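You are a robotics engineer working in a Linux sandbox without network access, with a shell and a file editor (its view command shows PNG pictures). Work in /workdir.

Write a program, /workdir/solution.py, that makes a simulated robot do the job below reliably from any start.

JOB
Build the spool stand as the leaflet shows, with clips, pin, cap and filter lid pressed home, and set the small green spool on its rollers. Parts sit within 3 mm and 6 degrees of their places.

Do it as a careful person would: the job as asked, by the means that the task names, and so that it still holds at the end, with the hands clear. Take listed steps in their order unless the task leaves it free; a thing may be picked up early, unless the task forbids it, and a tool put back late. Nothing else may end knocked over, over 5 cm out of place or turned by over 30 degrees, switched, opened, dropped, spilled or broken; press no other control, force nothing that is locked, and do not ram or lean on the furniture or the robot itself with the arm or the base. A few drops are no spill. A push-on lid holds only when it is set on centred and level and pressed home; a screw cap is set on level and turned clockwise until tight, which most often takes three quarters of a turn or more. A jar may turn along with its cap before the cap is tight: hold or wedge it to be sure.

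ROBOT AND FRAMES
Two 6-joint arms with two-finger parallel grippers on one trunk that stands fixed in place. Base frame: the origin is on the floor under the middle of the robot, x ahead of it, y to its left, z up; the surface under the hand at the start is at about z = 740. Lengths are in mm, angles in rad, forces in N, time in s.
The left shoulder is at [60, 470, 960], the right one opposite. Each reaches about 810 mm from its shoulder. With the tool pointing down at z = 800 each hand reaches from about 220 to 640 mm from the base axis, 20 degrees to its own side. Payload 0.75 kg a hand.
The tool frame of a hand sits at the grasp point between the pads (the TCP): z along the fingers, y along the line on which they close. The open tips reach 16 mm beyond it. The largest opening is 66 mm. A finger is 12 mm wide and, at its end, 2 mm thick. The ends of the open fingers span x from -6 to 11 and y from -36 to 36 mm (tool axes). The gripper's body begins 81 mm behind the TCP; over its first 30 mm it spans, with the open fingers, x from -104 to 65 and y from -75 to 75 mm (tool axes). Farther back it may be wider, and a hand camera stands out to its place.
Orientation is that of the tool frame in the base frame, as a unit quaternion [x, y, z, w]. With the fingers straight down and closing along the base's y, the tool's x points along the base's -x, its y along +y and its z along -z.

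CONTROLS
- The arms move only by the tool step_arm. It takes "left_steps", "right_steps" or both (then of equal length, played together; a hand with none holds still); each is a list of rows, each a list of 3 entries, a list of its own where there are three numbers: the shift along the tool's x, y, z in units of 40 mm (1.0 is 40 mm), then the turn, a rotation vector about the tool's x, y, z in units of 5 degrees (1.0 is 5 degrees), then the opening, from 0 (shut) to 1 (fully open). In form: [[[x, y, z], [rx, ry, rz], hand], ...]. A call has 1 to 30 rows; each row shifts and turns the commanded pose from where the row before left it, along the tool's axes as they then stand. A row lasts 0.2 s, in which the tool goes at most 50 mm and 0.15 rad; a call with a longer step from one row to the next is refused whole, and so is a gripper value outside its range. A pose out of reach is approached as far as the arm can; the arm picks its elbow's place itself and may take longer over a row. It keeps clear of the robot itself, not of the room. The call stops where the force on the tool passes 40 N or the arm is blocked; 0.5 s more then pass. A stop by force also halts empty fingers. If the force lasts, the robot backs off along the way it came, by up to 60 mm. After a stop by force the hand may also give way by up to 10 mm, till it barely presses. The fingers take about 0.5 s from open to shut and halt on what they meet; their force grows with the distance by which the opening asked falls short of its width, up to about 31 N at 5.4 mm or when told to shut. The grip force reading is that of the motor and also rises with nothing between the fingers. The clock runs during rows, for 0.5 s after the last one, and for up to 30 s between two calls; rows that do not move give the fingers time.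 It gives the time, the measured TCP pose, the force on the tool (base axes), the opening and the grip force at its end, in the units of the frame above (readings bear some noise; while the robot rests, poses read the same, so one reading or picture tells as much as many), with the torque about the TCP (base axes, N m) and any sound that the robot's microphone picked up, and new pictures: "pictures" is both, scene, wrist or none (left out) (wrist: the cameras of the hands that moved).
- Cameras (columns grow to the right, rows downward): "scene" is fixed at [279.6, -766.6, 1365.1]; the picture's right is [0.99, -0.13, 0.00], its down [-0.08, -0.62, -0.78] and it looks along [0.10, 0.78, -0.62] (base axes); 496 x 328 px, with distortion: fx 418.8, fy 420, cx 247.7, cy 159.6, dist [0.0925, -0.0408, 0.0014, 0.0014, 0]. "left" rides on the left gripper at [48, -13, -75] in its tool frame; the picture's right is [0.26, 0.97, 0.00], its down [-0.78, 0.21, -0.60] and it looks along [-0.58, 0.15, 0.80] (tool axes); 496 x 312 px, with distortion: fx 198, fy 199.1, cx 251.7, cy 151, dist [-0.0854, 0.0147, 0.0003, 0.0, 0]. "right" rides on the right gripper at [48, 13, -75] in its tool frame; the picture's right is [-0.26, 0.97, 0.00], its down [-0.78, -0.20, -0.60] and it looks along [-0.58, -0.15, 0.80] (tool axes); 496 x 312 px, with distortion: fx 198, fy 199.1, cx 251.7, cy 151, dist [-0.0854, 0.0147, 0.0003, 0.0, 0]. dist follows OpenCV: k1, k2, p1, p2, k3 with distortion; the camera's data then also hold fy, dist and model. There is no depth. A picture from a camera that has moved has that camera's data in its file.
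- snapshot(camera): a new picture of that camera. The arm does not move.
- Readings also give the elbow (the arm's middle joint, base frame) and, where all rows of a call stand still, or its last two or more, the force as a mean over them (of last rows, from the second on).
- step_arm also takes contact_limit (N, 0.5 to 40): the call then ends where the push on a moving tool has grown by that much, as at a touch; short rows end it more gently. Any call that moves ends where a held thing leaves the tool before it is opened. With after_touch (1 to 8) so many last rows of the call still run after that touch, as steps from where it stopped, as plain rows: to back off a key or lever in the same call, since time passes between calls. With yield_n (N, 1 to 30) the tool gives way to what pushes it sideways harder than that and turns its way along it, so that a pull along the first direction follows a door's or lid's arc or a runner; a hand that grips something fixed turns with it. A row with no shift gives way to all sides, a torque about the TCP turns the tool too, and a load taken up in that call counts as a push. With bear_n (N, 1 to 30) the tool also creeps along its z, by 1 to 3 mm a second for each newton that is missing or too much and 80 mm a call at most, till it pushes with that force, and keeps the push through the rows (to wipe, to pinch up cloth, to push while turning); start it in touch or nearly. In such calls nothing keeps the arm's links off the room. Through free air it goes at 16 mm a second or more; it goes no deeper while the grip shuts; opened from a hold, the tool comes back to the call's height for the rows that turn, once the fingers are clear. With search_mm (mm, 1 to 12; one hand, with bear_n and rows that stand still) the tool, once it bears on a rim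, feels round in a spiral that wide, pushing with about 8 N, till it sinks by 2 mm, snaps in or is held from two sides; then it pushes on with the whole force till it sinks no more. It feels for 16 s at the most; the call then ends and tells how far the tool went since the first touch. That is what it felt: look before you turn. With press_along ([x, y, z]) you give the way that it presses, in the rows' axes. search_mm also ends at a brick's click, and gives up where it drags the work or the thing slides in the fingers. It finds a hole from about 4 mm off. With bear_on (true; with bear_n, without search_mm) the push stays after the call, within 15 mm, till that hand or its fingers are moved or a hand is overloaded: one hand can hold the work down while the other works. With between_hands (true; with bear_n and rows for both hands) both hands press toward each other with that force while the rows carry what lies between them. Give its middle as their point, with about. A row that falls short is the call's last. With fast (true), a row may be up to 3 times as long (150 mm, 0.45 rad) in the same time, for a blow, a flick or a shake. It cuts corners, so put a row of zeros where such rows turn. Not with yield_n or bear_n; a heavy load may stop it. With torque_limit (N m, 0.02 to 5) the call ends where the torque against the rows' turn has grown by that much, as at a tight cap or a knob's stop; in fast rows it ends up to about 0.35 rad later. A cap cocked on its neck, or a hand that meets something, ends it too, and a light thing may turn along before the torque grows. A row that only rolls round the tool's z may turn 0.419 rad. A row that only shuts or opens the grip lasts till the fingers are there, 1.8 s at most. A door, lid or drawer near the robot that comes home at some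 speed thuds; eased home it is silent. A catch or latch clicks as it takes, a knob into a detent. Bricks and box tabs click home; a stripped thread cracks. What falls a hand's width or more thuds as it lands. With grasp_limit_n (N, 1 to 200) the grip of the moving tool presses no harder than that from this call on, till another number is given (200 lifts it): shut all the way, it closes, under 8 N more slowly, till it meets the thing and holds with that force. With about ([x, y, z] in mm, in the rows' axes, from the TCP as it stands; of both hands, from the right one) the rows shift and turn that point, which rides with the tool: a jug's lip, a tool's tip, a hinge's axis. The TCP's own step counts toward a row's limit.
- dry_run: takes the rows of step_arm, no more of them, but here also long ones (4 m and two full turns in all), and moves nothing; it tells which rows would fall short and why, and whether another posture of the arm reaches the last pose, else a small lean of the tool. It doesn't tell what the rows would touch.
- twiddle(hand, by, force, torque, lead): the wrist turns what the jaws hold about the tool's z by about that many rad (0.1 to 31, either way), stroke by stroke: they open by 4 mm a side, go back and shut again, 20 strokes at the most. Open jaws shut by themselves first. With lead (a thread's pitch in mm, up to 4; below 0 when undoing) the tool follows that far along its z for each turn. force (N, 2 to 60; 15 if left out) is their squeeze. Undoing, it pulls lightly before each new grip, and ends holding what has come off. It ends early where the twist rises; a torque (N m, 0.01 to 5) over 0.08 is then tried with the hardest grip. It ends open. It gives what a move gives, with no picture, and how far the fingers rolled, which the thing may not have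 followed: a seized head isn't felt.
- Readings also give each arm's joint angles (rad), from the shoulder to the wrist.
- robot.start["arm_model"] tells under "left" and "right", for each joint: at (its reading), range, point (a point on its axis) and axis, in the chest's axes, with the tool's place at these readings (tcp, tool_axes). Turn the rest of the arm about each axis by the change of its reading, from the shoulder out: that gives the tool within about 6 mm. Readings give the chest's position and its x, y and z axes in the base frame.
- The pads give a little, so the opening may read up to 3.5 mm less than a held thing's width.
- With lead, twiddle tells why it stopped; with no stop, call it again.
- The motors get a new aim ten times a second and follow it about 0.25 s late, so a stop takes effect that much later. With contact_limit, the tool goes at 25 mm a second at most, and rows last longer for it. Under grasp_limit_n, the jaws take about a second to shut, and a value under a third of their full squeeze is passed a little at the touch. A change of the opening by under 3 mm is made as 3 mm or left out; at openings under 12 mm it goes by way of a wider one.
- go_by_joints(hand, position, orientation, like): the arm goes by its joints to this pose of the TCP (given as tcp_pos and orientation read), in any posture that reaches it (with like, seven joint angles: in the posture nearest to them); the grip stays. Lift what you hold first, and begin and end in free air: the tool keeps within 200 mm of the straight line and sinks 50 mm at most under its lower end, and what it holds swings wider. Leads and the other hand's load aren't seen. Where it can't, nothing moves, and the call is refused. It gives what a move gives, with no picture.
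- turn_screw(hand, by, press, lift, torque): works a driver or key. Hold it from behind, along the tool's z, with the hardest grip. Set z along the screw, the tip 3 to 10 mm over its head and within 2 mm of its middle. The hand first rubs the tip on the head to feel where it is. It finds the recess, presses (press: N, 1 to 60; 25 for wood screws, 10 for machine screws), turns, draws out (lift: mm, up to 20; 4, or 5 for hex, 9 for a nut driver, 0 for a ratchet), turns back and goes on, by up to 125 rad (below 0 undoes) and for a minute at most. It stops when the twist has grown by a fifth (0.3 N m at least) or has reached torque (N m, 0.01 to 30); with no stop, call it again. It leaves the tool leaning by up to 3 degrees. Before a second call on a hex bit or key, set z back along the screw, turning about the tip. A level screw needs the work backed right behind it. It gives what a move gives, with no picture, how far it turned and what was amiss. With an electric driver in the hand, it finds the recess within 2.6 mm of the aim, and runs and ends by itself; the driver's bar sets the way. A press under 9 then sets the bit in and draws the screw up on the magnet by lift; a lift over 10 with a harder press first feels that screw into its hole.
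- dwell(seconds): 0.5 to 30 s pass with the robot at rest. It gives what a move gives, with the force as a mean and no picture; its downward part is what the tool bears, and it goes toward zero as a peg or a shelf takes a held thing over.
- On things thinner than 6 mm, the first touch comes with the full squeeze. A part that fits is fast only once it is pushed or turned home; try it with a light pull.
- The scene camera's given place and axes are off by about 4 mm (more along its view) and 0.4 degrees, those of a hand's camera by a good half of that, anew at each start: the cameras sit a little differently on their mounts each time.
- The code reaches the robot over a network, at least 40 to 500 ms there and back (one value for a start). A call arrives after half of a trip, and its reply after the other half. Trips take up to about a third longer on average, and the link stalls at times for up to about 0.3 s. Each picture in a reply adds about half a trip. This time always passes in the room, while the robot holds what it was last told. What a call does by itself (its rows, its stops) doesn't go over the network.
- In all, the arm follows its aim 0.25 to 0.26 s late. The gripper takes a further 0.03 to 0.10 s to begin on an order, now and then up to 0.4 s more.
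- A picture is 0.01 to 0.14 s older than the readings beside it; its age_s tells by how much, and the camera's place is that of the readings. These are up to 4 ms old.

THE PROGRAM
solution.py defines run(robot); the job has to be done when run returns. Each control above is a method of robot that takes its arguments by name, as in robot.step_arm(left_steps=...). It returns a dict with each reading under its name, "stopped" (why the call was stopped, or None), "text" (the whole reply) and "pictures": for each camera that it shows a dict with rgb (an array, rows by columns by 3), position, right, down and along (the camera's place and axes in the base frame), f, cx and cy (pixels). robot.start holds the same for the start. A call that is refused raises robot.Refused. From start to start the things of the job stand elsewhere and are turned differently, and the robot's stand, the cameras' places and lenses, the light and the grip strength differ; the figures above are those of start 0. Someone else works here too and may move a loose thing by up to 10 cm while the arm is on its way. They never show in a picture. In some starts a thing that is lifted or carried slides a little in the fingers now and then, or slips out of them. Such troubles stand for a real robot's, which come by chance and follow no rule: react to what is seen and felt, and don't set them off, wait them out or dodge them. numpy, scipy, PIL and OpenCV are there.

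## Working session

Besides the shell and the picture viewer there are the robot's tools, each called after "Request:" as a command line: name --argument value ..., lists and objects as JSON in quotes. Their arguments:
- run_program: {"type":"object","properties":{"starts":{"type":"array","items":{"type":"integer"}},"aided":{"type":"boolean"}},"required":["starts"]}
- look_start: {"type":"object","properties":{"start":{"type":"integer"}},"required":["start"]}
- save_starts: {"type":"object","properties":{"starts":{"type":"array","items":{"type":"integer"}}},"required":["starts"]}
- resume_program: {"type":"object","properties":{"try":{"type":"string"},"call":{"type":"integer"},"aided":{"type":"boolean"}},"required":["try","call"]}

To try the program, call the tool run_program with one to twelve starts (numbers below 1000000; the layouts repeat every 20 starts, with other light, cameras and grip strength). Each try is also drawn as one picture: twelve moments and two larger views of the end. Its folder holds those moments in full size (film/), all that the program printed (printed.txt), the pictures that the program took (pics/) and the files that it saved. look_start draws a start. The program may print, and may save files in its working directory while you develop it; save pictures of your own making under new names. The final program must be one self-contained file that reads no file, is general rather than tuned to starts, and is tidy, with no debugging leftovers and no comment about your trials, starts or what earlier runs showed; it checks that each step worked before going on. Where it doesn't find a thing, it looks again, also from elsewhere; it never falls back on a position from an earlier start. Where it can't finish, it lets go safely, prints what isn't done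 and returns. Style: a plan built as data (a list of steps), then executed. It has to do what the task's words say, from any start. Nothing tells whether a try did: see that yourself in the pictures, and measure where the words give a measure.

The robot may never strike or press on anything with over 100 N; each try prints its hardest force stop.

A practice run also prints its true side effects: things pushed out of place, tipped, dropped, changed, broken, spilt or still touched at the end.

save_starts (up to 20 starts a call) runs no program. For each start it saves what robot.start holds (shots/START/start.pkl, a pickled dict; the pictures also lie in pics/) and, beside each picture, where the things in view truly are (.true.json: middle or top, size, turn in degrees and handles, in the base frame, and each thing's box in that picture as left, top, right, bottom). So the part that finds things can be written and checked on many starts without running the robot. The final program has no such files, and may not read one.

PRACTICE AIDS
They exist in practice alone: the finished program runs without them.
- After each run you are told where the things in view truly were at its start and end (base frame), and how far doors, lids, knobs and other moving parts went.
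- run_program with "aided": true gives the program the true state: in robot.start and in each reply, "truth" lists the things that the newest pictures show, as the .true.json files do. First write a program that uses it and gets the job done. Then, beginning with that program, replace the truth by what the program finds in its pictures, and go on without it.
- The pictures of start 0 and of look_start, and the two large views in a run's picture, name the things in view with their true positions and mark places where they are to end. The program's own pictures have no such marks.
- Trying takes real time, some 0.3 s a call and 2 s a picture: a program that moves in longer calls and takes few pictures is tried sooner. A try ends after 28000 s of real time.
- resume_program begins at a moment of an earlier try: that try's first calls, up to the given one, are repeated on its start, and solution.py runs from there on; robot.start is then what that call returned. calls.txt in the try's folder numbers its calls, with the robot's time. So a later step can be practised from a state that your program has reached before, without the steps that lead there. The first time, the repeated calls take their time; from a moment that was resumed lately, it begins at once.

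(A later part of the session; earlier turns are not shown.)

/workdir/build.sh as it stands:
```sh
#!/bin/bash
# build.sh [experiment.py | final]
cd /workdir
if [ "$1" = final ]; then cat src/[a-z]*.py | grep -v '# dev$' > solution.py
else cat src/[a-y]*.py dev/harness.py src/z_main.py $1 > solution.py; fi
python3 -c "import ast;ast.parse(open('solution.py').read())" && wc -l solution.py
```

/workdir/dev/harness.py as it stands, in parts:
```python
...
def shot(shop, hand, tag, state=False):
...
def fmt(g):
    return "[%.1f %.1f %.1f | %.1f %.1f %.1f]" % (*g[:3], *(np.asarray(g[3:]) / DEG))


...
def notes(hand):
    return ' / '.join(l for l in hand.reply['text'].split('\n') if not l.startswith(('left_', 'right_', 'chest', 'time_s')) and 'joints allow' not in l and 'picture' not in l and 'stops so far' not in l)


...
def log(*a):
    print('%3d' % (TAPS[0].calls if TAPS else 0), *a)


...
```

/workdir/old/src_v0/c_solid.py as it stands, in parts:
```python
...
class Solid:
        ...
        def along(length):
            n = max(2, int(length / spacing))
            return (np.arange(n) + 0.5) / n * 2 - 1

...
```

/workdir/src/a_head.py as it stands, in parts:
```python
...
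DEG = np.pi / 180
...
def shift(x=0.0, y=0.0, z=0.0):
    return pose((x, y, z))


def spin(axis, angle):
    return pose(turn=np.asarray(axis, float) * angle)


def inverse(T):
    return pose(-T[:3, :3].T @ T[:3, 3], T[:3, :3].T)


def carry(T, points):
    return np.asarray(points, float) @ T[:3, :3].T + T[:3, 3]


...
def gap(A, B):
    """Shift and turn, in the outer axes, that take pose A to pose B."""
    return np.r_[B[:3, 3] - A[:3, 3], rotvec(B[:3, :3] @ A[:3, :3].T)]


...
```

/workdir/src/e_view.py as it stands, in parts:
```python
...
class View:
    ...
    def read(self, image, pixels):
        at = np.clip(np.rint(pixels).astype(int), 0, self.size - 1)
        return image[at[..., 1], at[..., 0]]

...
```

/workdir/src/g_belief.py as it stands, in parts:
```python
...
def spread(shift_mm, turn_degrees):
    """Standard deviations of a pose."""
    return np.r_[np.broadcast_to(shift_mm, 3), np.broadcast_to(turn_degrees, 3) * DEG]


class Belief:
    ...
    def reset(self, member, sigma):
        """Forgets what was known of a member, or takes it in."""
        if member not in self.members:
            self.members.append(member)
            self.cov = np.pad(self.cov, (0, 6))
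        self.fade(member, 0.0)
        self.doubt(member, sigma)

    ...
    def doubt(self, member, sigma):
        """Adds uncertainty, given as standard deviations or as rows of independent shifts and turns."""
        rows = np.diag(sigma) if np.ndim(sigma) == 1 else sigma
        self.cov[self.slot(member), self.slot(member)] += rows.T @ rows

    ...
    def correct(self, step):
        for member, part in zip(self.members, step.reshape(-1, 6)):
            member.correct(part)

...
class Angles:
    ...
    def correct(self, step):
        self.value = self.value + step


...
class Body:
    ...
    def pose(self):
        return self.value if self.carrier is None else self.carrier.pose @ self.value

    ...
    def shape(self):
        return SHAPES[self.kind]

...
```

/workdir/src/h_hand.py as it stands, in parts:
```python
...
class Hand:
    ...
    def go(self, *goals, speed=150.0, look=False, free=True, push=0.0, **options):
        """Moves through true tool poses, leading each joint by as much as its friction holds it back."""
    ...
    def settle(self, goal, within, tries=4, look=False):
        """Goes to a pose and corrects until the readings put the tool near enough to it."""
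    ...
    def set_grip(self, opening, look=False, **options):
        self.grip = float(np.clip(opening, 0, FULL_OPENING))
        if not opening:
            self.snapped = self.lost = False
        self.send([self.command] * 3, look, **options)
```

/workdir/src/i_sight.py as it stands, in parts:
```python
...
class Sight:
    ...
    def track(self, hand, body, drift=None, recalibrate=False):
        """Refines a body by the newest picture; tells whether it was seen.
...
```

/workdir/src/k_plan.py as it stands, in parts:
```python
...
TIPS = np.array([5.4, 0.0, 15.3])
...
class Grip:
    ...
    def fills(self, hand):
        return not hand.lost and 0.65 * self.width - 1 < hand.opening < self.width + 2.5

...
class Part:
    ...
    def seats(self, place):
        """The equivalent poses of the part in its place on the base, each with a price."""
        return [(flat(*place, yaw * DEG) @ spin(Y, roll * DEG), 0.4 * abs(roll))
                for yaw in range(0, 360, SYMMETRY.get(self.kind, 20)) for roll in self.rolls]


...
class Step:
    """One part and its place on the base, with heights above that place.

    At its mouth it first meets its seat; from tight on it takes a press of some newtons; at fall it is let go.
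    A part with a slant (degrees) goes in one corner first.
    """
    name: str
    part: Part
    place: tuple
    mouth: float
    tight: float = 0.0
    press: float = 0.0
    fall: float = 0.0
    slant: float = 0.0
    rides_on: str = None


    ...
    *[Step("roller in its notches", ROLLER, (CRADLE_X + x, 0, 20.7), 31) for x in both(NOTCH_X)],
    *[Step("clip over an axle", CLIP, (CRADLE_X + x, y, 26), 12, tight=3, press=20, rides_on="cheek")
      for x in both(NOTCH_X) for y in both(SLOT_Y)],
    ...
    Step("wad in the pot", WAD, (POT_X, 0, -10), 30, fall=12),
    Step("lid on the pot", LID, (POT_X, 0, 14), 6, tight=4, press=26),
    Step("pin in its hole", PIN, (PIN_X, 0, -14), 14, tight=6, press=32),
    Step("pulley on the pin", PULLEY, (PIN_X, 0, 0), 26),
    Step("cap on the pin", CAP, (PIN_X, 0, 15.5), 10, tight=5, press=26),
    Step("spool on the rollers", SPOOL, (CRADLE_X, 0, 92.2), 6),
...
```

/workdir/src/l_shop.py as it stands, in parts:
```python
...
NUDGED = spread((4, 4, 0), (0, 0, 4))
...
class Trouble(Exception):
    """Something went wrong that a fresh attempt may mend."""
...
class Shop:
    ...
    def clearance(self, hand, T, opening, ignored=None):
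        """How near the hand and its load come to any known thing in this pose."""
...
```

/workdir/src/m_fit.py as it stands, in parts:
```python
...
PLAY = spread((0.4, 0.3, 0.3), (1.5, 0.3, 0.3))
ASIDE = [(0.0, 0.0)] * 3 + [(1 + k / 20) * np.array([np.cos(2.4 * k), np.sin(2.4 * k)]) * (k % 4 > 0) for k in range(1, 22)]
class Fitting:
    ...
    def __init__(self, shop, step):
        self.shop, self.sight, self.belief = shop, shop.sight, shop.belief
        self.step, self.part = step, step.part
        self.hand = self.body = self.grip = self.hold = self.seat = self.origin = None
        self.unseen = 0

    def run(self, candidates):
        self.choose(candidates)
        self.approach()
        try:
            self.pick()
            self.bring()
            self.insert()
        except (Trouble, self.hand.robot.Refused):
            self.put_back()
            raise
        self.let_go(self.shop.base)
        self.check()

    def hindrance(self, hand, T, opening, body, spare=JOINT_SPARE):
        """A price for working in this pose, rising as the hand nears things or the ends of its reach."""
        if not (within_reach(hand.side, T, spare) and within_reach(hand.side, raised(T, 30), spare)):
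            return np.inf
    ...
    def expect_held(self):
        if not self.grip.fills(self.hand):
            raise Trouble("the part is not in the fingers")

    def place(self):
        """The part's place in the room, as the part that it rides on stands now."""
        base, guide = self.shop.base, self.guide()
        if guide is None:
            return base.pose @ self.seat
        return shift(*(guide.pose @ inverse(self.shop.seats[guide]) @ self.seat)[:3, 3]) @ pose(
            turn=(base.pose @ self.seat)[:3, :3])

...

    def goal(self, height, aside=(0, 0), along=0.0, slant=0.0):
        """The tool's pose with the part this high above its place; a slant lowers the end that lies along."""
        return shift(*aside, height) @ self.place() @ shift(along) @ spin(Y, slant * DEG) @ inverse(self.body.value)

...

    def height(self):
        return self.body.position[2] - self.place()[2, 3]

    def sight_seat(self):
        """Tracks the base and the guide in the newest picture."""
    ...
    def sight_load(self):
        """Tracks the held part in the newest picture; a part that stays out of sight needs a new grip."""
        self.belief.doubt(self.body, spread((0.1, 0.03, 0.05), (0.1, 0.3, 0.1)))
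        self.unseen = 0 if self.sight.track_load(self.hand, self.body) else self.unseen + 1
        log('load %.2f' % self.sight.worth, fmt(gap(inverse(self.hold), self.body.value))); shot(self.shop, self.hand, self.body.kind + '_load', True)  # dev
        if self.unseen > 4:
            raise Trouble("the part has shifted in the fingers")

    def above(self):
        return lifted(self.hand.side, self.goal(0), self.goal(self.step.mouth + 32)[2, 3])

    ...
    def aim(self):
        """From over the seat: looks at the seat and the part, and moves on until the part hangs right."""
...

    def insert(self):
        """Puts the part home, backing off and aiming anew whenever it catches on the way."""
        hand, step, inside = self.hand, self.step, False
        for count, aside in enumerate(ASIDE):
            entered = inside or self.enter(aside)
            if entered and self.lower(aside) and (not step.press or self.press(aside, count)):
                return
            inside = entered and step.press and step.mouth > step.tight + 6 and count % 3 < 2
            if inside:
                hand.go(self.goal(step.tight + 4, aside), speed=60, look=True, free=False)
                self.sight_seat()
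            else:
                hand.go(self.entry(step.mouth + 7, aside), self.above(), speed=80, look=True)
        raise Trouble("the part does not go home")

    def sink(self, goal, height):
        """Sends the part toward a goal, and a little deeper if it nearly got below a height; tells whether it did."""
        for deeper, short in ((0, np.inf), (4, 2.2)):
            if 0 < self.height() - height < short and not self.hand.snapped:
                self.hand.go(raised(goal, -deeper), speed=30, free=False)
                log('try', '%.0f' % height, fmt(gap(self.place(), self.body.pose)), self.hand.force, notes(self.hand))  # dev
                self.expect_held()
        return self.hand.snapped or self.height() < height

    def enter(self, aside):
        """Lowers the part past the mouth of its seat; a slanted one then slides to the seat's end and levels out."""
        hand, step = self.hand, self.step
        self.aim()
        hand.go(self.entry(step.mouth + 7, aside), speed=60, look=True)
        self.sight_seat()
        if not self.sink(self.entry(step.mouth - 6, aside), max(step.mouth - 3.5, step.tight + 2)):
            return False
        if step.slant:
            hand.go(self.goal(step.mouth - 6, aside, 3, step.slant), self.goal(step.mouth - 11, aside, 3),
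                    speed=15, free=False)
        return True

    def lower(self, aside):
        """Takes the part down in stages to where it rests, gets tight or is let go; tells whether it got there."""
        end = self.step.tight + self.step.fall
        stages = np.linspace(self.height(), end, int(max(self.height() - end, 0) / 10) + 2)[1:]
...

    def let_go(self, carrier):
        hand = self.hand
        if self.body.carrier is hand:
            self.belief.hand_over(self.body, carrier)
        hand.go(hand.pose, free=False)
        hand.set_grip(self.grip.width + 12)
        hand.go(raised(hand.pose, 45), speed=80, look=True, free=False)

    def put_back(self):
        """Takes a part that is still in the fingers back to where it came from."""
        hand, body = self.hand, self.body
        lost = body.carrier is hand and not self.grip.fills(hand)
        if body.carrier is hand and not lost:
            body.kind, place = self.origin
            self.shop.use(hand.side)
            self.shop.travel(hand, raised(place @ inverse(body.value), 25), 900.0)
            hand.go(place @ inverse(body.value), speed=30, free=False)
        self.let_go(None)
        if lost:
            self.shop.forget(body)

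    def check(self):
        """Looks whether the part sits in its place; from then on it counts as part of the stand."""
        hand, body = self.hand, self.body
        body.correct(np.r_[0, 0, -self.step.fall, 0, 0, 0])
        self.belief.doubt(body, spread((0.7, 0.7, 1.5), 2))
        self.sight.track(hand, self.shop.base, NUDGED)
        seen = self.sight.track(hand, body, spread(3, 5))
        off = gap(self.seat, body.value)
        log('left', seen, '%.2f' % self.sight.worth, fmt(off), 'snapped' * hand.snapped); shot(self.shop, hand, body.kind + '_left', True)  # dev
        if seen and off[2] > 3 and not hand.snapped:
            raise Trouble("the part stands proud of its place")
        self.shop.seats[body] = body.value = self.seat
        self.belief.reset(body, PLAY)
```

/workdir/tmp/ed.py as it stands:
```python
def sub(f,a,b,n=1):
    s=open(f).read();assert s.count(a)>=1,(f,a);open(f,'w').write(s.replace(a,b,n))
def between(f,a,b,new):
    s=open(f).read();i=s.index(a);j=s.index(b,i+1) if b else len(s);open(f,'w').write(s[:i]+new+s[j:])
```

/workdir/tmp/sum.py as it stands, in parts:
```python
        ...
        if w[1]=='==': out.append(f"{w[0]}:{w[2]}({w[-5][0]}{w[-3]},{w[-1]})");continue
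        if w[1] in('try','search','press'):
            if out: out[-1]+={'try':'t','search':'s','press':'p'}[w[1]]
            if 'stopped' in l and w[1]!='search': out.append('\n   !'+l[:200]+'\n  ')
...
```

View /workdir/start0/pics/000_scene.png

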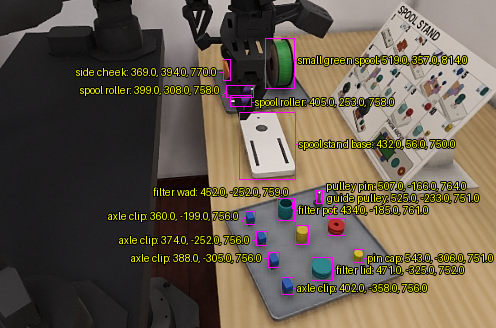

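```bash
cd /workdir && grep -v '^$' runs/029_start29/printed.txt | awk '$1>=203 && $1<=228' | cut -c1-170; echo; grep -v '^$' runs/029_start29/printed.txt | awk '$1>=420 && $1<=495' | cut -c1-170
```

```text
203 left True 1.00 [-0.1 1.6 -0.9 | 1.7 0.3 0.3] 
203 == lid on the pot right price 12 lean 0/0
204 hover True 0.87 [-0.0 0.1 -0.0 | 0.0 0.0 -2.0]
205 around True 0.87 [0.6 2.3 0.0 | 0.3 -0.2 -0.4]
207 shut 35.2 25.4 True 0.77 [-0.3 0.1 0.6 | -0.2 -0.6 0.3]
209 seat 1.00 [-1.3 1.7 35.1 | -0.2 0.7 -0.1]
209 load 0.73 [0.0 0.0 -0.4 | 0.4 -0.8 -0.4]
210 seat 1.00 [0.0 -2.4 10.9 | -0.2 0.3 -0.1]
211 try 6 [0.7 -1.0 5.0 | 0.2 -0.2 -0.1] [7.  7.8 8.7] 
212 press 2 [1.4 0.0 4.6 | 0.6 -0.5 -0.1] [ 4.4  3.2 10.4] 
213 press 8 [1.9 0.3 3.4 | 0.8 -0.7 -0.2] [ 9.4  9.5 13.8] 
214 press 14 [1.3 -0.2 1.6 | 0.8 -0.8 -0.2] [ 8.4  6.1 16. ] 
215 press 20 [-4.5 -4.7 -17.1 | -0.9 0.7 -0.0] [ 9.6 11.7 10.3] 
216 press 26 [-4.8 -4.7 -17.2 | -0.8 0.8 -0.0] [7.8 9.3 4.5] 
217 seat 0.00 [-2.1 -2.4 34.9 | 0.0 -0.0 0.1]
217 load 0.83 [-4.8 -0.0 -17.8 | 0.3 -3.4 -1.0]
218 seat 1.00 [0.4 -0.1 19.0 | 0.3 -0.3 0.1]
219 try 6 [4.5 4.5 9.4 | 1.5 -1.6 -0.0] [2.2 3.2 4.4] 
220 seat 1.00 [-5.4 -6.5 30.0 | -1.4 1.2 -0.0]
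220 load 0.72 [-4.9 0.0 -17.6 | 0.2 -3.3 -2.3]
221 seat 1.00 [5.0 4.5 19.8 | 1.2 -1.2 0.1]
222 try 6 [-0.0 0.4 4.3 | 0.2 -0.4 -0.2] [5.  4.6 8. ] 
223 press 2 [0.7 1.5 4.3 | 0.2 -0.4 -0.2] [-13.2 -14.6   7.3] 
224 press 8 [-0.6 0.2 -0.3 | 0.3 -0.3 -0.3] [ 9.8  9.8 12.4] 
225 press 14 [-0.4 0.3 -0.3 | 0.1 -0.0 -0.2] [ -9.7 -11.8  14.9] 
226 press 20 [-0.3 0.5 -0.3 | -0.1 0.1 0.1] [-11.4 -12.1  21. ] 
227 press 26 [-0.6 0.1 -0.3 | 0.4 -0.3 -0.0] [10.2 11.  17.2] 
228 press 32 [-0.4 0.2 -0.3 | -0.1 0.1 -0.0] [-13.1 -14.6  30. ] 

420 == lid on the pot right price 11 lean 0/0
423 found lid [ 401.6 -317.5  744. ] 0.90 0.94
423 hover True 0.00 [1.8 -4.4 -19.2 | -0.4 1.3 1.0]
424 around True 0.86 [10.8 3.1 4.3 | 0.7 -1.4 -1.4]
429 shut 34.8 24.9 True 0.81 [4.6 2.0 -3.0 | -0.1 0.4 -0.4]
431 seat 1.00 [-0.4 -2.7 31.2 | -0.6 1.0 0.2]
431 load 0.80 [-4.9 -0.1 3.5 | -0.5 4.0 -0.1]
432 seat 1.00 [-0.5 -0.4 12.7 | 0.1 0.0 -0.1]
433 try 6 [0.1 -0.3 1.2 | 0.1 -0.3 -0.0] [1.6 1.7 5.3] 
434 press 2 [0.2 -0.2 0.2 | 0.1 -0.3 0.0] [-9.2 -9.8  6. ] 
435 press 8 [0.3 0.7 -0.9 | 0.4 -0.2 -0.1] [-2.9 -3.7 11.5] heard: snap
438 left True 0.81 [-0.1 0.3 -1.2 | -0.1 1.9 -0.2] snapped
438 == pin in its hole right price 11 lean 5/5
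439 found holder [ 520.7 -155.1  744. ] 0.80 0.71
439 hover True 0.00 [47.7 16.0 0.3 | -0.1 0.0 85.6]
439 == pin in its hole right price 11 lean 5/5
440 hover True 0.80 [-0.1 0.1 0.0 | -0.0 0.0 1.0]
441 around True 0.88 [0.9 -0.5 2.1 | 0.1 -0.1 1.3]
443 shut 6.8 24.9 True 0.86 [-0.1 0.5 -0.3 | -0.1 0.1 -0.0]
445 seat 1.00 [0.3 -0.3 47.0 | -0.1 0.2 -0.2]
445 load 1.00 [-0.2 0.1 0.3 | 0.1 -1.0 0.1]
446 seat 1.00 [0.2 -2.3 19.3 | -0.2 0.1 0.2]
447 try 10 [1.4 0.8 13.5 | 0.1 -0.2 -0.3] [-12.9 -12.3   7.9] 
448 seat 1.00 [-1.9 -2.1 46.5 | 0.1 -0.1 -0.2]
448 load 0.97 [2.4 -0.1 -0.3 | 0.4 3.9 0.2]
449 seat 1.00 [-0.6 0.7 22.1 | -0.0 0.1 0.1]
450 try 10 [-0.9 -0.3 14.1 | 0.2 -0.2 0.0] [-9.8 -8.   8.6] 
451 seat 1.00 [-1.6 -1.0 42.3 | -0.2 0.3 -0.1]
451 load 0.97 [2.3 -0.1 -0.2 | 0.4 4.1 0.2]
452 seat 1.00 [-0.3 -0.1 21.5 | -0.1 -0.1 0.2]
453 try 10 [0.5 0.4 10.5 | 0.3 -0.6 -0.1] [3.4 3.5 4.5] 
454 try 8 [0.8 1.0 8.9 | 0.2 -0.5 0.0] [-10.2  -9.5   6.4] 
455 try 8 [1.9 2.0 8.5 | 0.4 -0.5 0.0] [-14.8 -13.9   9.1] 
456 seat 1.00 [2.0 1.0 44.7 | -0.1 -0.1 -0.1]
456 load 1.00 [2.5 -0.1 -0.2 | 0.4 4.6 0.2]
457 seat 1.00 [-0.9 -0.9 20.4 | -0.2 -0.1 -0.1]
458 try 10 [0.1 0.9 13.1 | 0.2 -0.3 -0.0] [-10.7  -9.3   5.7] 
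459 seat 1.00 [0.4 1.0 46.0 | 0.1 0.2 0.1]
459 load 1.00 [4.3 -0.1 -0.7 | 0.3 8.4 0.2]
460 seat 1.00 [1.4 -0.2 26.2 | 0.2 -0.3 0.1]
461 try 10 [2.1 2.7 12.0 | 0.9 -0.5 -0.2] [6.8 5.3 8.8] 
462 try 10 [1.3 2.3 9.3 | 0.8 -0.5 0.1] [3.  4.  8.5] 
463 try 8 [1.4 2.3 9.0 | 0.7 -0.6 0.0] [-10.5  -8.6   7.1] 
464 try 8 [2.3 2.7 8.7 | 0.9 -0.8 0.0] [-7.7 -6.8 10.1] 
465 seat 0.99 [1.5 0.9 12.6 | 0.7 -0.4 -0.1]
466 try 8 [1.4 2.8 8.8 | 0.7 -0.8 -0.2] [-8.4 -8.6  7.8] 
467 try 8 [2.0 3.0 8.3 | 0.8 -0.8 -0.2] [-12.2  -9.1  10.4] 
468 press 2 [2.5 3.7 7.7 | 0.9 -0.9 -0.2] [-10.8  -9.4  13.4] 
469 press 8 [2.7 4.1 4.0 | 0.7 -0.7 -0.2] [-8.5 -5.9 14.9] 
470 press 14 [2.5 3.9 2.2 | 0.7 -0.6 0.2] [-7.7 -4.8 18.9] 
471 press 20 [2.6 3.8 1.9 | 0.7 -0.7 0.0] [ 5.8  6.3 23.1] 
472 press 26 [0.3 0.6 -7.2 | 0.1 -0.1 -0.1] [ 1.2  2.3 23.8] 
473 press 32 [0.2 0.5 -7.0 | -0.1 -0.3 -0.0] [ 6.2  7.5 12.6] 
474 seat 1.00 [-0.6 0.9 44.4 | -0.0 0.2 0.2]
474 load 0.73 [-16.1 -0.0 7.0 | -0.0 4.0 0.2]
475 seat 0.97 [0.8 0.7 46.1 | 0.2 -0.4 0.3]
475 load 0.88 [-18.3 0.0 11.5 | -0.2 0.2 0.2]
476 seat 0.85 [-1.7 0.1 17.8 | -0.1 0.4 0.2]
477 try 10 [-1.5 0.1 7.2 | -0.2 0.4 0.1] [-6.4 -4.8  2.4] 
478 press 2 [-1.2 0.2 -1.7 | 0.1 -0.1 0.1] [2.5 2.1 2.7] 
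479 press 8 [-2.9 -1.9 -8.5 | -0.4 0.4 0.1] [1.6 2.5 4.5] 
480 press 14 [-3.6 -2.9 -8.4 | -0.6 0.6 -0.2] [9.6 8.6 1.6] 
481 press 20 [-3.2 -2.9 -8.3 | -0.3 0.1 -0.3] [9.6 9.5 6.7] 
482 press 26 [-5.1 -6.2 -17.7 | -0.7 0.8 -0.3] [-5.3 -3.4 15.6] 
483 press 32 [-7.1 -8.3 -17.8 | -1.2 1.0 -0.1] [-6.2 -7.7  9.5] 
484 seat 0.86 [-0.9 -2.1 9.7 | -0.1 -0.1 -0.1]
485 try 8 [-0.2 -0.9 4.1 | 0.1 -0.4 -0.1] [-8.4 -5.8  2.4] 
486 press 2 [1.5 -0.6 -1.0 | 0.2 -0.6 -0.1] [1.9 3.1 2.7] 
487 press 8 [-3.2 -4.7 -12.6 | -0.4 0.4 -0.0] [-2.9 -2.7  2.4] 
488 press 14 [-5.7 -7.7 -17.2 | -1.0 1.0 -0.0] [-11.4 -10.2   1.6] 
489 press 20 [-5.9 -8.6 -15.3 | -1.6 1.3 0.1] [-12.5 -11.4   1.6] 
490 press 26 [-6.6 -8.9 -18.2 | -1.5 1.5 -0.1] [2.3 2.2 2.7] 
491 press 32 [-6.3 -8.8 -18.1 | -1.3 1.1 -0.1] [-1.7 -1.5  9. ] 
492 seat 0.86 [-1.2 -2.8 10.7 | 0.1 -0.0 -0.0]
493 try 8 [-1.4 -2.6 3.4 | -0.1 -0.1 0.1] [-12.8 -12.2   1.3] 
494 press 2 [-4.3 -2.2 -5.1 | -0.4 0.3 0.2] [-10.6  -9.8   2. ] 
495 press 8 [-6.3 -3.9 -13.5 | -0.7 0.8 0.1] [-6.1 -4.   2.7] 
```

```bash
cd /workdir && for s in 22 25 28 30 31; do echo "## $s"; grep -v '^$' runs/029_start$s/printed.txt | awk '/== lid/{p=1} /== pulley/{p=0} p' | grep -v 'hover\|around\|shut\|seat' | cut -c1-110; done
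```

```text
## 22
318 == lid on the pot right price 11 lean 0/0
327 load 0.73 [-0.8 -0.1 -1.0 | -0.0 -1.0 0.1]
329 try 6 [1.9 1.7 5.1 | 0.4 -0.3 -0.1] [-1.9 -3.5  6.8] 
330 press 2 [1.9 2.2 4.9 | 0.5 -0.3 0.2] [-6.1 -9.   8.2] 
331 press 8 [1.7 2.2 2.1 | 0.4 -0.2 0.2] [ 1.2 -0.8 10. ] 
332 press 14 [-0.1 1.6 -1.7 | 0.2 0.3 -0.0] [ 1.5  1.4 15.5] heard: snap
335 left True 0.91 [-0.9 0.5 0.9 | 3.1 -2.2 0.0] snapped
335 == pin in its hole right price 5 lean 0/0
341 load 1.00 [-1.4 -0.1 -0.3 | 0.4 -1.5 -0.0]
343 try 10 [0.4 0.2 9.8 | 0.1 -0.1 -0.2] [-13.1 -16.9   4.5] 
344 try 8 [0.5 -0.1 9.1 | 0.2 -0.2 -0.0] [-5.  -6.9  8. ] 
345 try 8 [1.2 0.9 6.3 | 0.2 -0.3 -0.0] [ -7.4 -10.2   8.9] 
346 press 2 [1.6 1.3 6.0 | 0.4 -0.5 -0.1] [ 6.5  7.1 14. ] 
347 press 8 [1.8 1.4 5.5 | 0.2 -0.3 -0.2] [-11.4 -14.7  16.6] 
348 press 14 [1.4 1.1 -4.7 | 0.5 -0.1 -0.0] [ 8.7  9.5 14.3] heard: snap
351 left True 0.64 [1.6 1.1 -4.5 | -0.4 0.6 -0.1] snapped
## 25
207 == lid on the pot right price 18 lean 15/15
215 load 0.80 [-1.7 -0.3 -0.3 | 0.7 -1.1 0.4]
217 try 6 [1.2 1.2 1.4 | 0.3 0.1 0.1] [3.5 5.6 5.9] 
218 press 2 [1.8 1.6 1.2 | 0.2 -0.3 0.1] [7.4 8.3 0.3] 
219 press 8 [1.3 1.1 -0.0 | 0.4 -0.1 -0.0] [ 9.4 12.3  5.6] 
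220 press 14 [0.8 0.2 -1.9 | 0.3 0.1 -0.0] [ 0.1 -0.8 15.6] heard: snap
223 left True 0.92 [0.7 0.7 -0.7 | 0.1 -1.2 0.1] snapped
223 == pin in its hole right price 23 lean 20/20
232 load 0.95 [-1.6 -0.1 -0.4 | 0.0 -2.4 -0.3]
234 try 10 [2.3 2.2 14.7 | 0.5 -0.8 0.3] [-10.4 -11.2   5. ] 
235 load 1.00 [-1.6 -0.1 -0.4 | 0.1 -2.5 -0.3]
237 try 10 [0.5 0.8 10.4 | 0.2 -0.1 -0.2] [-15.7 -18.    5.6] 
238 try 8 [0.9 1.5 9.1 | 0.5 -0.1 -0.2] [-12.  -13.7   6.8] 
239 try 8 [1.6 3.1 8.5 | 0.7 -0.3 0.0] [6.5 6.2 9.4] 
241 try 8 [0.4 0.4 8.7 | 0.4 -0.1 -0.0] [-15.9 -16.4   4.2] 
242 try 8 [0.8 1.2 8.5 | 0.4 -0.2 -0.0] [-8.  -9.   7.1] 
243 press 2 [1.4 2.6 8.3 | 0.7 -0.4 -0.0] [-1.  -2.1 10.1] 
244 press 8 [1.5 3.1 7.9 | 0.8 -0.4 -0.0] [-10.6 -11.   13.3] 
245 press 14 [-0.0 0.0 -5.9 | -0.0 0.2 0.0] [ 1.   0.9 12.4] 
246 press 20 [-0.1 -0.1 -5.8 | -0.0 0.2 0.0] [-0.1  0.4  6.2] 
247 press 26 [-0.2 -0.2 -5.8 | -0.2 0.1 -0.2] [ 1.2  1.3 11. ] 
248 press 32 [-0.2 -0.3 -5.8 | 0.1 0.0 -0.4] [15.9 17.7 16.7] 
249 load 1.00 [-4.0 -0.1 -5.3 | -0.1 -3.3 -0.3]
251 press 2 [0.1 -0.1 0.5 | -0.4 0.3 0.1] [15.5 14.8 -3.1] 
252 press 8 [-0.0 -0.1 0.5 | -0.1 0.2 -0.3] [2.2 1.3 0.4] 
253 press 14 [0.1 -0.2 -0.1 | -0.1 0.1 -0.3] [8.3 7.  6.5] 
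254 press 20 [0.1 -0.3 -0.3 | -0.0 0.3 -0.3] [-5.7 -7.2 15.5] heard: snap
257 left True 0.62 [-0.1 -1.0 -0.3 | -0.8 0.3 -0.1] snapped
## 28
238 == lid on the pot right price 13 lean 5/5
244 load 0.76 [1.4 -0.0 0.3 | 0.3 -0.4 0.2]
246 try 6 [1.2 1.1 4.7 | 0.2 -0.2 0.0] [ 1.5  0.5 10.7] 
247 press 2 [1.3 1.7 4.4 | 0.5 -0.4 0.0] [ 5.2  6.4 12.3] 
248 press 8 [1.2 2.0 3.4 | 0.5 -0.5 0.0] [ 3.4  3.6 15.4] 
249 press 14 [1.0 0.9 -1.4 | 0.0 -0.2 0.0] [-8.  -7.2 14.9] heard: snap
252 left True 0.86 [0.1 0.8 -1.5 | -0.1 0.2 -0.1] snapped
252 == pin in its hole right price 10 lean 5/5
258 load 1.00 [0.4 -0.5 0.3 | 0.9 -0.8 -0.5]
260 try 10 [0.4 0.1 9.2 | 0.2 -0.1 -0.0] [3.3 4.1 5.1] 
261 try 8 [0.5 0.1 6.4 | 0.1 -0.0 0.1] [-13.5 -11.    4.8] 
262 press 2 [0.4 -0.1 3.4 | 0.2 -0.2 0.1] [ -9.7 -10.   10.1] 
263 press 8 [0.3 -0.1 -0.3 | 0.0 -0.1 0.1] [-9.7 -9.3 11. ] heard: snap
266 left True 0.72 [1.5 3.2 1.9 | -3.9 2.1 0.1] snapped
## 30
181 == lid on the pot right price 13 lean 0/0
189 load 0.81 [0.1 -0.1 -0.3 | 0.6 -1.0 -0.0]
191 try 6 [2.7 -2.0 4.8 | 0.2 -0.2 -0.3] [8.8 8.2 8.5] 
192 press 2 [4.2 -0.2 4.3 | 0.6 -0.6 -0.1] [9.5 9.8 9.9] 
193 press 8 [4.1 -0.1 4.1 | 0.5 -0.5 -0.1] [-7.5 -9.8 14.1] 
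194 press 14 [3.5 -0.5 1.6 | 0.5 -0.4 -0.3] [-6.1 -7.6 18.5] 
195 press 20 [3.5 -0.5 1.5 | 0.5 -0.5 -0.3] [-4.5 -4.8 22.2] 
196 press 26 [3.4 -0.3 1.3 | 0.5 -0.4 -0.2] [ 8.3  7.4 27.8] 
197 load 0.75 [0.2 -0.2 -1.4 | 0.4 5.1 1.4]
199 try 6 [0.3 0.4 0.8 | -0.1 0.1 -0.0] [-4.  -4.6  2.7] 
200 press 2 [0.3 1.0 -0.2 | 0.2 -0.1 0.0] [ 9.9 11.6 -1.6] 
201 press 8 [0.5 -0.6 -2.2 | -0.4 -0.0 0.1] [-3.6 -3.8  8.4] heard: snap
204 left True 0.87 [0.0 0.0 -1.9 | -0.7 1.9 -0.1] snapped
204 == pin in its hole right price 11 lean 5/5
211 load 1.00 [-1.1 -0.4 -1.0 | 0.7 -1.1 0.1]
213 try 10 [1.6 0.7 12.3 | 0.5 -0.6 -0.0] [11.5 10.8  8.6] 
214 try 10 [2.5 2.3 12.2 | 0.9 -0.7 -0.1] [-5.8 -5.9  8.9] 
215 load 0.90 [-1.1 -0.4 -1.0 | 0.7 -0.7 0.1]
217 try 10 [2.9 2.6 13.0 | 0.6 -0.5 -0.0] [6.4 7.  5.3] 
218 load 1.00 [-1.0 -0.4 -1.0 | 0.6 -0.2 0.1]
220 try 10 [0.7 0.6 11.9 | 0.3 -0.3 0.0] [-14.2 -12.6   4.3] 
221 try 10 [1.2 0.8 9.5 | 0.5 -0.4 0.0] [2.9 2.6 5.3] 
222 try 8 [0.5 -0.0 6.3 | 0.0 -0.1 0.0] [8.6 7.7 2.1] 
223 press 2 [0.6 0.1 5.1 | 0.1 -0.2 0.0] [-6.6 -5.7  5.9] 
224 press 8 [0.5 -0.0 2.7 | 0.4 -0.4 -0.0] [-3.  -1.8 11.1] 
225 press 14 [0.1 -1.2 0.3 | -0.0 -0.2 -0.0] [ 1.4  1.4 14.1] 
226 press 20 [-0.3 -2.0 -6.5 | -0.3 -0.3 -0.1] [12.4 11.2 15. ] heard: snap
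229 left True 0.61 [0.0 -1.8 -6.3 | -0.6 -1.2 -0.1] snapped
## 31
208 == lid on the pot right price 19 lean 15/15
214 load 0.80 [-2.2 -0.3 0.3 | 0.6 -1.2 -0.1]
216 try 6 [0.4 3.0 5.0 | 0.4 -0.4 0.1] [4.1 5.7 8.8] 
217 press 2 [0.5 3.3 4.8 | 0.8 -0.6 0.1] [-0.1  1.  11.9] 
218 press 8 [0.6 3.2 4.8 | 0.7 -0.7 0.2] [-6.7 -5.4 15.3] 
219 press 14 [0.9 3.3 4.4 | 0.6 -0.6 -0.0] [ -9.3 -10.3  20.6] 
220 press 20 [0.4 3.1 3.5 | 0.6 -0.5 0.3] [ 0.7  2.4 24.8] 
221 press 26 [0.4 3.2 2.4 | 0.6 -0.5 0.1] [-10.9 -11.8  26.6] 
222 load 0.81 [-2.1 -0.6 -0.9 | 0.4 2.8 -4.8]
224 try 6 [0.1 -0.2 0.8 | -0.0 -0.1 0.0] [ -9.2 -11.3   4.9] 
225 press 2 [1.0 1.3 0.3 | 0.2 -0.1 -0.1] [ -9.5 -11.6   6.4] 
226 press 8 [1.1 1.5 -0.5 | 0.6 -0.4 0.1] [8.  8.6 6.1] 
227 press 14 [0.6 0.9 -1.2 | 0.3 -0.2 -0.3] [-5.4 -7.7 13. ] heard: snap
230 left True 0.79 [0.5 0.8 -0.9 | 0.5 -0.1 -0.3] snapped
230 == pin in its hole right price 21 lean 15/15
236 load 1.00 [-1.4 -0.3 0.5 | 0.7 -1.4 -0.6]
238 try 10 [4.1 1.0 13.7 | 0.4 -0.9 0.2] [9.2 6.8 9.7] 
239 load 0.89 [-1.2 -0.4 0.5 | 0.7 -0.9 -0.5]
241 try 10 [1.1 1.0 13.6 | 0.3 -0.3 0.1] [3.4 1.9 8.7] 
242 load 1.00 [1.1 -0.4 -0.2 | 0.6 3.9 -0.5]
244 try 10 [-0.7 0.1 13.1 | 0.6 -0.1 0.3] [-9.7 -7.1 11. ] 
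245 load 0.95 [4.0 -0.3 -2.0 | 0.5 13.2 -0.5]
246 load 0.93 [3.8 -0.3 -1.7 | 0.5 12.2 -0.4]
248 try 10 [-0.3 2.6 13.8 | 0.7 -0.5 0.2] [-1.1  0.1  9.1] 
249 load 0.93 [4.0 -0.3 -1.7 | 0.6 11.8 -0.4]
251 try 10 [1.2 1.8 11.2 | 0.3 -0.6 0.4] [-8.3 -7.3  4.1] 
252 try 10 [1.1 1.8 6.1 | 0.6 -0.5 -0.2] [1.2 1.1 6.8] 
253 press 2 [1.5 1.8 5.3 | 0.4 -0.5 0.3] [-10.7  -9.3  10.2] 
254 press 8 [1.6 1.9 3.3 | 0.5 -0.5 -0.1] [-1.5 -0.2 15.6] 
255 press 14 [0.8 0.8 -0.9 | 0.3 -0.2 -0.1] [ 5.9  5.9 16.8] heard: snap
258 left True 0.73 [0.3 0.8 -1.3 | 0.9 -0.2 -0.1] snapped
```

```bash
cd /workdir && cat > tmp/ent.py <<'E'
import sys,glob,re,numpy as np,collections
R=collections.defaultdict(list)
for d in sorted(sum([glob.glob(f'/workdir/runs/{a}_*/') for a in sys.argv[1:]],[])):
    L=[l.split(None,2) for l in open(d+'printed.txt') if len(l.split())>2]
    kind=None;n=0
    num=lambda s:np.array([float(x) for x in re.findall(r'-?[\d.]+',s.split('[')[1])])
    for i,w in enumerate(L):
        if w[1]=='==': kind=w[2].split()[0];n=0
        if w[1]=='try' and L[i-1][1]=='seat' and L[i-2][1]=='load':
            n+=1;e=num(L[i-1][2]);t=num(w[2]);gate=float(w[2].split()[0]);ok=t[2]<gate+.3
            if L[i+1][1]=='try' and L[i+1][2].split()[0]==w[2].split()[0]: ok=num(L[i+1][2])[2]<gate+.3
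            if kind=='lid': ok=t[2]<3
            if n<6: R[kind].append((n,np.hypot(*e[:2]),np.hypot(*t[:2]),ok))
for k,v in R.items():
    v=np.array(v);print(k,len(v),'first %.2f later %.2f'%(v[v[:,0]==1,3].mean(),v[v[:,0]>1,3].mean() if (v[:,0]>1).any() else -1),' err first %.1f later %.1f'%(np.median(v[v[:,0]==1,1]),np.median(v[v[:,0]>1,1]) if (v[:,0]>1).any() else -1),
      ' '.join('%.1f%s'%(a[1],'+' if a[3] else '-') for a in v[np.argsort(v[:,1])]))
E
python3 tmp/ent.py 029; grep -v '^$' runs/029_start22/printed.txt | awk '$1>=33 && $1<=75' | cut -c1-120
```

```text
cheek 21 first 0.75 later 0.44  err first 4.5 later 4.8 1.4+ 1.9- 2.9- 3.0+ 3.5- 3.7+ 3.8+ 4.0+ 4.1- 4.3- 4.8+ 4.9+ 5.0- 5.2- 5.3- 5.6+ 5.7+ 5.7+ 5.8+ 6.0+ 7.0+
roller 13 first 0.92 later 1.00  err first 1.3 later 1.5 0.5+ 0.7+ 0.8+ 0.9+ 1.3+ 1.3+ 1.4+ 1.5+ 1.5+ 2.2+ 2.4+ 3.0- 3.2+
clip 31 first 0.83 later 0.86  err first 1.9 later 1.7 0.6+ 0.6- 0.6- 0.8+ 0.9+ 1.1+ 1.2+ 1.3+ 1.3+ 1.6+ 1.6+ 1.6+ 1.7+ 1.7- 1.7+ 1.8+ 2.0+ 2.1+ 2.1+ 2.1+ 2.4+ 2.4+ 2.5+ 2.5+ 2.7+ 2.8- 2.9+ 3.5+ 4.1+ 4.5+ 5.1-
filter 8 first 0.67 later 1.00  err first 2.3 later 2.8 1.3+ 1.6+ 2.0+ 2.2+ 2.4+ 2.7- 3.6+ 3.9-
wad 7 first 0.83 later 1.00  err first 1.8 later 2.5 0.9+ 1.0+ 1.1- 2.5+ 2.5+ 3.0+ 3.3+
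lid 13 first 0.29 later 0.33  err first 1.7 later 1.6 0.4- 0.6+ 0.6+ 0.9- 0.9+ 1.6- 1.6+ 1.7- 2.4- 3.1- 3.1- 4.1- 6.7-
pin 17 first 0.33 later 0.27  err first 1.9 later 1.3 0.3- 0.6- 0.6- 0.8+ 0.9- 1.1- 1.3- 1.4+ 1.7- 1.8+ 2.0+ 2.3- 2.3- 2.5- 3.0- 3.1- 6.2+
pulley 10 first 0.20 later 0.80  err first 3.0 later 1.1 0.3- 0.8+ 0.8+ 0.9+ 1.1+ 3.0- 3.0- 3.6+ 3.8- 4.4-
cap 6 first 0.80 later 1.00  err first 2.8 later 2.9 0.7+ 2.3+ 2.8- 2.9+ 3.4+ 4.2+
spool 6 first 0.80 later 1.00  err first 2.8 later 2.7 0.4+ 1.0- 2.7+ 2.8+ 3.2+ 3.5+
 33 route 3 [349.4 -14.1 -16.6] [349.4 -14.1 -16.6] 0 -> 0 3 left
 33 == cheek in its slot left price 3 lean 0/0
 34 hover True 0.96 [0.2 0.2 -0.1 | 0.0 -0.0 -0.1]
 35 around True 0.81 [-0.5 -1.5 0.7 | 0.0 0.2 -0.9]
 38 shut 6.6 27.3 True 0.86 [0.2 0.3 -0.1 | 0.1 1.9 -0.2]
 40 seat 1.00 [5.0 6.4 43.0 | 1.3 0.2 -0.7]
 40 load 0.95 [0.8 0.4 -0.1 | -0.1 0.4 0.3]
 41 seat 0.99 [0.5 1.8 20.1 | -1.0 -4.1 0.2]
 42 try 15 [2.9 -1.8 16.5 | -1.8 -4.6 0.2] [-2.1  6.8  3.2] 
 43 try 15 [3.9 -2.3 16.4 | -1.9 -4.9 0.1] [ 1.  -1.7  6.5] 
 44 seat 0.98 [-0.5 2.2 46.8 | 0.3 -0.2 0.3]
 44 load 0.95 [0.9 0.6 -0.0 | -0.2 0.6 0.7]
 45 seat 1.00 [4.0 -1.5 27.2 | -1.5 -4.3 0.3]
 46 try 15 [2.2 -3.4 17.9 | -2.2 -5.0 -0.2] [ 2.7 -1.6  2.6] 
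 47 seat 0.97 [-4.0 2.4 46.1 | 0.4 -0.1 -0.2]
 47 load 0.95 [0.9 0.6 0.0 | -0.3 0.7 0.7]
 48 seat 1.00 [4.6 -1.5 26.1 | -1.7 -4.9 0.0]
 49 try 15 [4.0 -1.7 16.5 | -1.7 -4.8 0.1] [-0.8  3.4  3.9] 
 50 try 15 [5.4 -1.8 11.1 | -1.6 -5.1 0.1] [-4.8 13.   1.4] 
 52 try 10 [1.3 -2.6 12.9 | -0.6 -0.1 0.2] [-1.6  2.3  6.6] 
 53 seat 0.95 [3.2 1.7 48.6 | 0.2 -0.1 0.2]
 53 load 0.95 [1.1 0.7 0.1 | -0.2 0.9 0.6]
 54 seat 1.00 [2.8 -0.9 27.0 | -1.7 -4.5 0.0]
 55 try 15 [3.0 -3.5 17.3 | -2.0 -5.1 0.0] [ 0.6 -0.3  1.9] 
 56 seat 0.99 [0.7 -0.2 49.9 | -0.1 -0.4 0.1]
 56 load 0.97 [1.2 0.7 0.1 | -0.3 1.1 0.5]
 57 seat 1.00 [4.8 -2.0 24.4 | -1.5 -4.6 -0.0]
 58 try 15 [3.3 -5.2 17.2 | -1.8 -5.1 -0.1] [1.3 0.1 4.7] 
 59 seat 0.97 [-3.1 0.1 48.4 | 0.4 0.2 0.1]
 59 load 0.82 [1.3 0.6 0.1 | -0.2 1.2 0.4]
 60 seat 0.97 [7.1 -1.6 27.2 | -1.5 -5.0 -0.1]
 61 try 15 [3.3 -3.6 18.4 | -2.3 -5.0 0.1] [ 1.8 -2.4  3.3] 
 62 seat 1.00 [-0.8 -1.5 55.1 | -0.2 0.0 -0.1]
 62 load 0.96 [1.4 0.6 0.1 | -0.1 1.3 0.3]
 63 seat 1.00 [4.4 -1.2 25.3 | -1.4 -4.8 0.2]
 64 try 15 [4.9 -1.6 16.5 | -1.9 -5.0 0.3] [ 1.1 -0.8  2.9] 
 65 try 15 [4.8 -2.8 16.1 | -2.0 -5.0 -0.1] [-5.  15.6  4.6] 
 66 seat 0.99 [0.6 2.4 46.9 | 0.2 0.2 0.0]
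 66 load 0.95 [1.4 0.6 0.1 | -0.2 1.4 0.7]
 67 seat 1.00 [5.6 -2.2 25.4 | -1.3 -5.0 -0.1]
 68 try 15 [5.7 -3.9 17.3 | -2.1 -5.1 0.0] [ 0.9 -1.1  3.6] 
 69 seat 0.98 [-1.3 1.9 47.6 | 0.3 -0.0 -0.0]
 69 load 0.95 [1.5 0.7 0.1 | -0.3 1.4 0.7]
 70 seat 0.99 [3.8 -0.1 26.4 | -1.7 -4.7 0.3]
 71 try 15 [2.6 -1.8 16.5 | -1.8 -4.9 -0.0] [-2.8  7.8  2.6] 
 72 try 15 [5.2 -1.3 13.6 | -1.8 -5.1 -0.0] [-2.1  1.   2.2] 
 74 try 10 [0.8 -2.3 12.9 | -0.7 -0.3 -0.2] [-2.7  1.9  4.9] 
 75 seat 1.00 [2.1 -1.5 55.6 | -0.4 -0.1 -0.1]
 75 load 0.83 [1.6 0.6 0.1 | -0.2 1.7 0.4]
```

```bash
cd /workdir && cp -r src old/src_029 && cat > tmp/e1.py <<'E'
exec(open('/workdir/tmp/ed.py').read())
f='/workdir/src/m_fit.py'
sub(f,'''        self.unseen = 0

    def run''','''        self.unseen, self.aside, self.slant = 0, (0, 0), step.slant

    def run''')
sub(f,'''        self.let_go(self.shop.base)
        self.check()
''','''        self.let_go(self.shop.base)
        self.look_after()
        if self.step.tamp and not self.hand.snapped:
            self.tamp()
        self.check()
''')
between(f,'    def goal(self','    def height','''    def goal(self, height, along=0.0, slant=0.0):
        """The tool's pose with the part this high above its place; a slant lowers the end that lies along."""
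        return shift(*self.aside, height) @ self.place() @ shift(along) @ spin(Y, slant * DEG) @ inverse(self.body.value)

    def entry(self, height):
        """The goal on the way in, on which a slanted part keeps its low corner clear of the seat's end."""
        return self.goal(height, -0.8 * self.slant, self.slant)

''')
sub(f,'''        if self.unseen > 4:
''','''        if self.unseen > 4 or self.shop.clearance(self.hand, self.goal(self.step.fall), self.grip.width, self.body) < 0:
''')
between(f,'    def insert','    def let_go','''    def insert(self):
        """Puts the part home, backing off and aiming anew whenever it catches on the way."""
        step = self.step
        for self.aside in ASIDE:
            if self.enter() and self.lower() and (not step.press or self.press() or step.tamp):
                return
            self.hand.go(self.entry(step.mouth + 7), self.above(), speed=80, look=True)
            self.slant *= -1
        raise Trouble("the part does not go home")

    def sink(self, goal, height, gate):
        """Sends the part down to a height, and pushes if it stops just short of the gate; tells whether it passed that."""
        for push, short in ((0, np.inf), (5, 2.5)):
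            if 0 < self.height() - gate < short and not self.hand.snapped:
                self.hand.go(goal(self.height() - 2.5 if push else height), speed=30, push=push, free=False)
                log('try', '%.1f' % gate, fmt(gap(self.place(), self.body.pose)), self.hand.force, notes(self.hand))  # dev
                self.expect_held()
        return self.hand.snapped or self.height() < gate

    def enter(self):
        """Lowers the part past the mouth of its seat; a slanted one slides to the seat's end to get its other corner in."""
        def at_end(height):
            return self.goal(height, 0.5 * self.slant, self.slant)

        hand, step = self.hand, self.step
        self.aim()
        hand.go(self.entry(step.mouth + 7), speed=60, look=True)
        self.sight_seat()
        entered = self.sink(self.entry, step.mouth - 5.5, max(step.mouth - 3.5, step.tight + 2))
        if entered and self.slant:
            hand.go(at_end(step.mouth - 6), speed=15, free=False)
            return self.sink(at_end, step.mouth - 12, step.mouth - 9)
        return entered

    def lower(self):
        """Takes the part down in stages to where it rests, gets tight or is let go; tells whether it got there."""
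        end = self.step.tight + self.step.fall
        stages = np.linspace(self.height(), end, int(max(self.height() - end, 0) / 10) + 2)[1:]
        return all(self.sink(self.goal, height - 1.5, height + 2.5) for height in stages)

    def bear_down(self, goal, height, force):
        """Pushes harder and harder, till a snap is heard or the fingers slide past; tells whether it snapped."""
        for push in np.arange(8, force + 1, 6):
            if not self.hand.snapped and height() > -4:
                self.hand.go(goal(max(height() - 2.5, -1.5)), speed=30, push=push, free=False)
                log('press', push, fmt(gap(goal(0), self.hand.pose)), self.hand.force, notes(self.hand))  # dev
        return self.hand.snapped

    def press(self):
        self.bear_down(self.goal, self.height, self.step.press)
        self.expect_held()
        return self.hand.snapped

    def tamp(self):
        """Presses a part that stands loose in its seat home with the shut finger tips."""
        hand, top = self.hand, self.body.shape.high[2] * Z
        turn = hand.pose[:3, :3]
        lowest = TIPS + np.clip(-60 * turn[2, 0], -4, 4) * X
        spot = np.r_[carry(self.body.pose, top)[:2], carry(self.place(), top)[2]]

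        def goal(height):
            return pose(spot + height * Z, turn) @ shift(*-lowest)

        hand.go(goal(40), speed=80)
        hand.set_grip(0)
        hand.settle(goal(self.step.tight + 7), 1.2)
        hand.go(goal(self.step.tight - 2), speed=30, free=False)
        log('tamp', fmt(gap(goal(0), hand.pose)))  # dev
        self.bear_down(goal, lambda: gap(goal(0), hand.pose)[2], self.step.tamp)
        hand.go(goal(15), speed=60, free=False)
        hand.grip = self.grip.opening
        hand.go(goal(35), speed=60, look=True)
        self.look_after()

''')
between(f,'    def check',None,'''    def look_after(self):
        """Tracks the part that has been left in its seat."""
        hand, body = self.hand, self.body
        lowest = 0 if hand.snapped else self.step.tight
        body.correct(np.r_[0, 0, -self.height() if hand.snapped else max(-self.step.fall, lowest - self.height()), 0, 0, 0])
        self.belief.doubt(body, spread((0.7, 0.7, 1.5), 2))
        self.sight.track(hand, self.shop.base, NUDGED)
        self.unseen = int(not self.sight.track(hand, body, spread(3, 5)))
        log('left', not self.unseen, '%.2f' % self.sight.worth, fmt(gap(self.seat, body.value)), 'snapped' * hand.snapped); shot(self.shop, hand, body.kind + '_left', True)  # dev

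    def check(self):
        """Makes sure that the part sits in its place; from then on it counts as part of the stand."""
        hand, body = self.hand, self.body
        if self.step.press and not hand.snapped:
            raise Trouble("the part has not snapped home")
        if not hand.snapped and not self.unseen and self.height() > 3:
            raise Trouble("the part stands proud of its place")
        self.shop.seats[body] = body.value = self.seat
        self.belief.reset(body, PLAY)


''')
sub(f,'''        lost = body.carrier is hand and not self.grip.fills(hand)
''','''        lost = not self.grip.fills(hand)
''')
f='/workdir/src/k_plan.py'
sub(f,'''    At its mouth it first meets its seat; from tight on it takes a press of some newtons; at fall it is let go.
    A part with a slant (degrees) goes in one corner first.''','''    At its mouth it first meets its seat, and at fall it is let go. From tight on it has to be pressed: with up to
    press newtons while it is held, and then with up to tamp from above. With a slant (degrees), one corner goes first.''')
sub(f,'''    press: float = 0.0
''','''    press: float = 0.0
    tamp: float = 0.0
''')
sub(f,'tight=3, press=20,','tight=3, press=26,')
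sub(f,'6, tight=4, press=26)','6, tight=0.5, press=14, tamp=32)')
sub(f,'tight=6, press=32)','tight=6, press=14, tamp=32)')
sub(f,'tight=5, press=26)','tight=5, press=14, tamp=32)')
E
python3 tmp/e1.py && ./build.sh && sed -i "s/if w\[1\] in('try','search','press'):/if w[1] in('try','tamp','press'):/; s/'search':'s'/'tamp':'T'/" tmp/sum.py
```

```text
2031 solution.py
```

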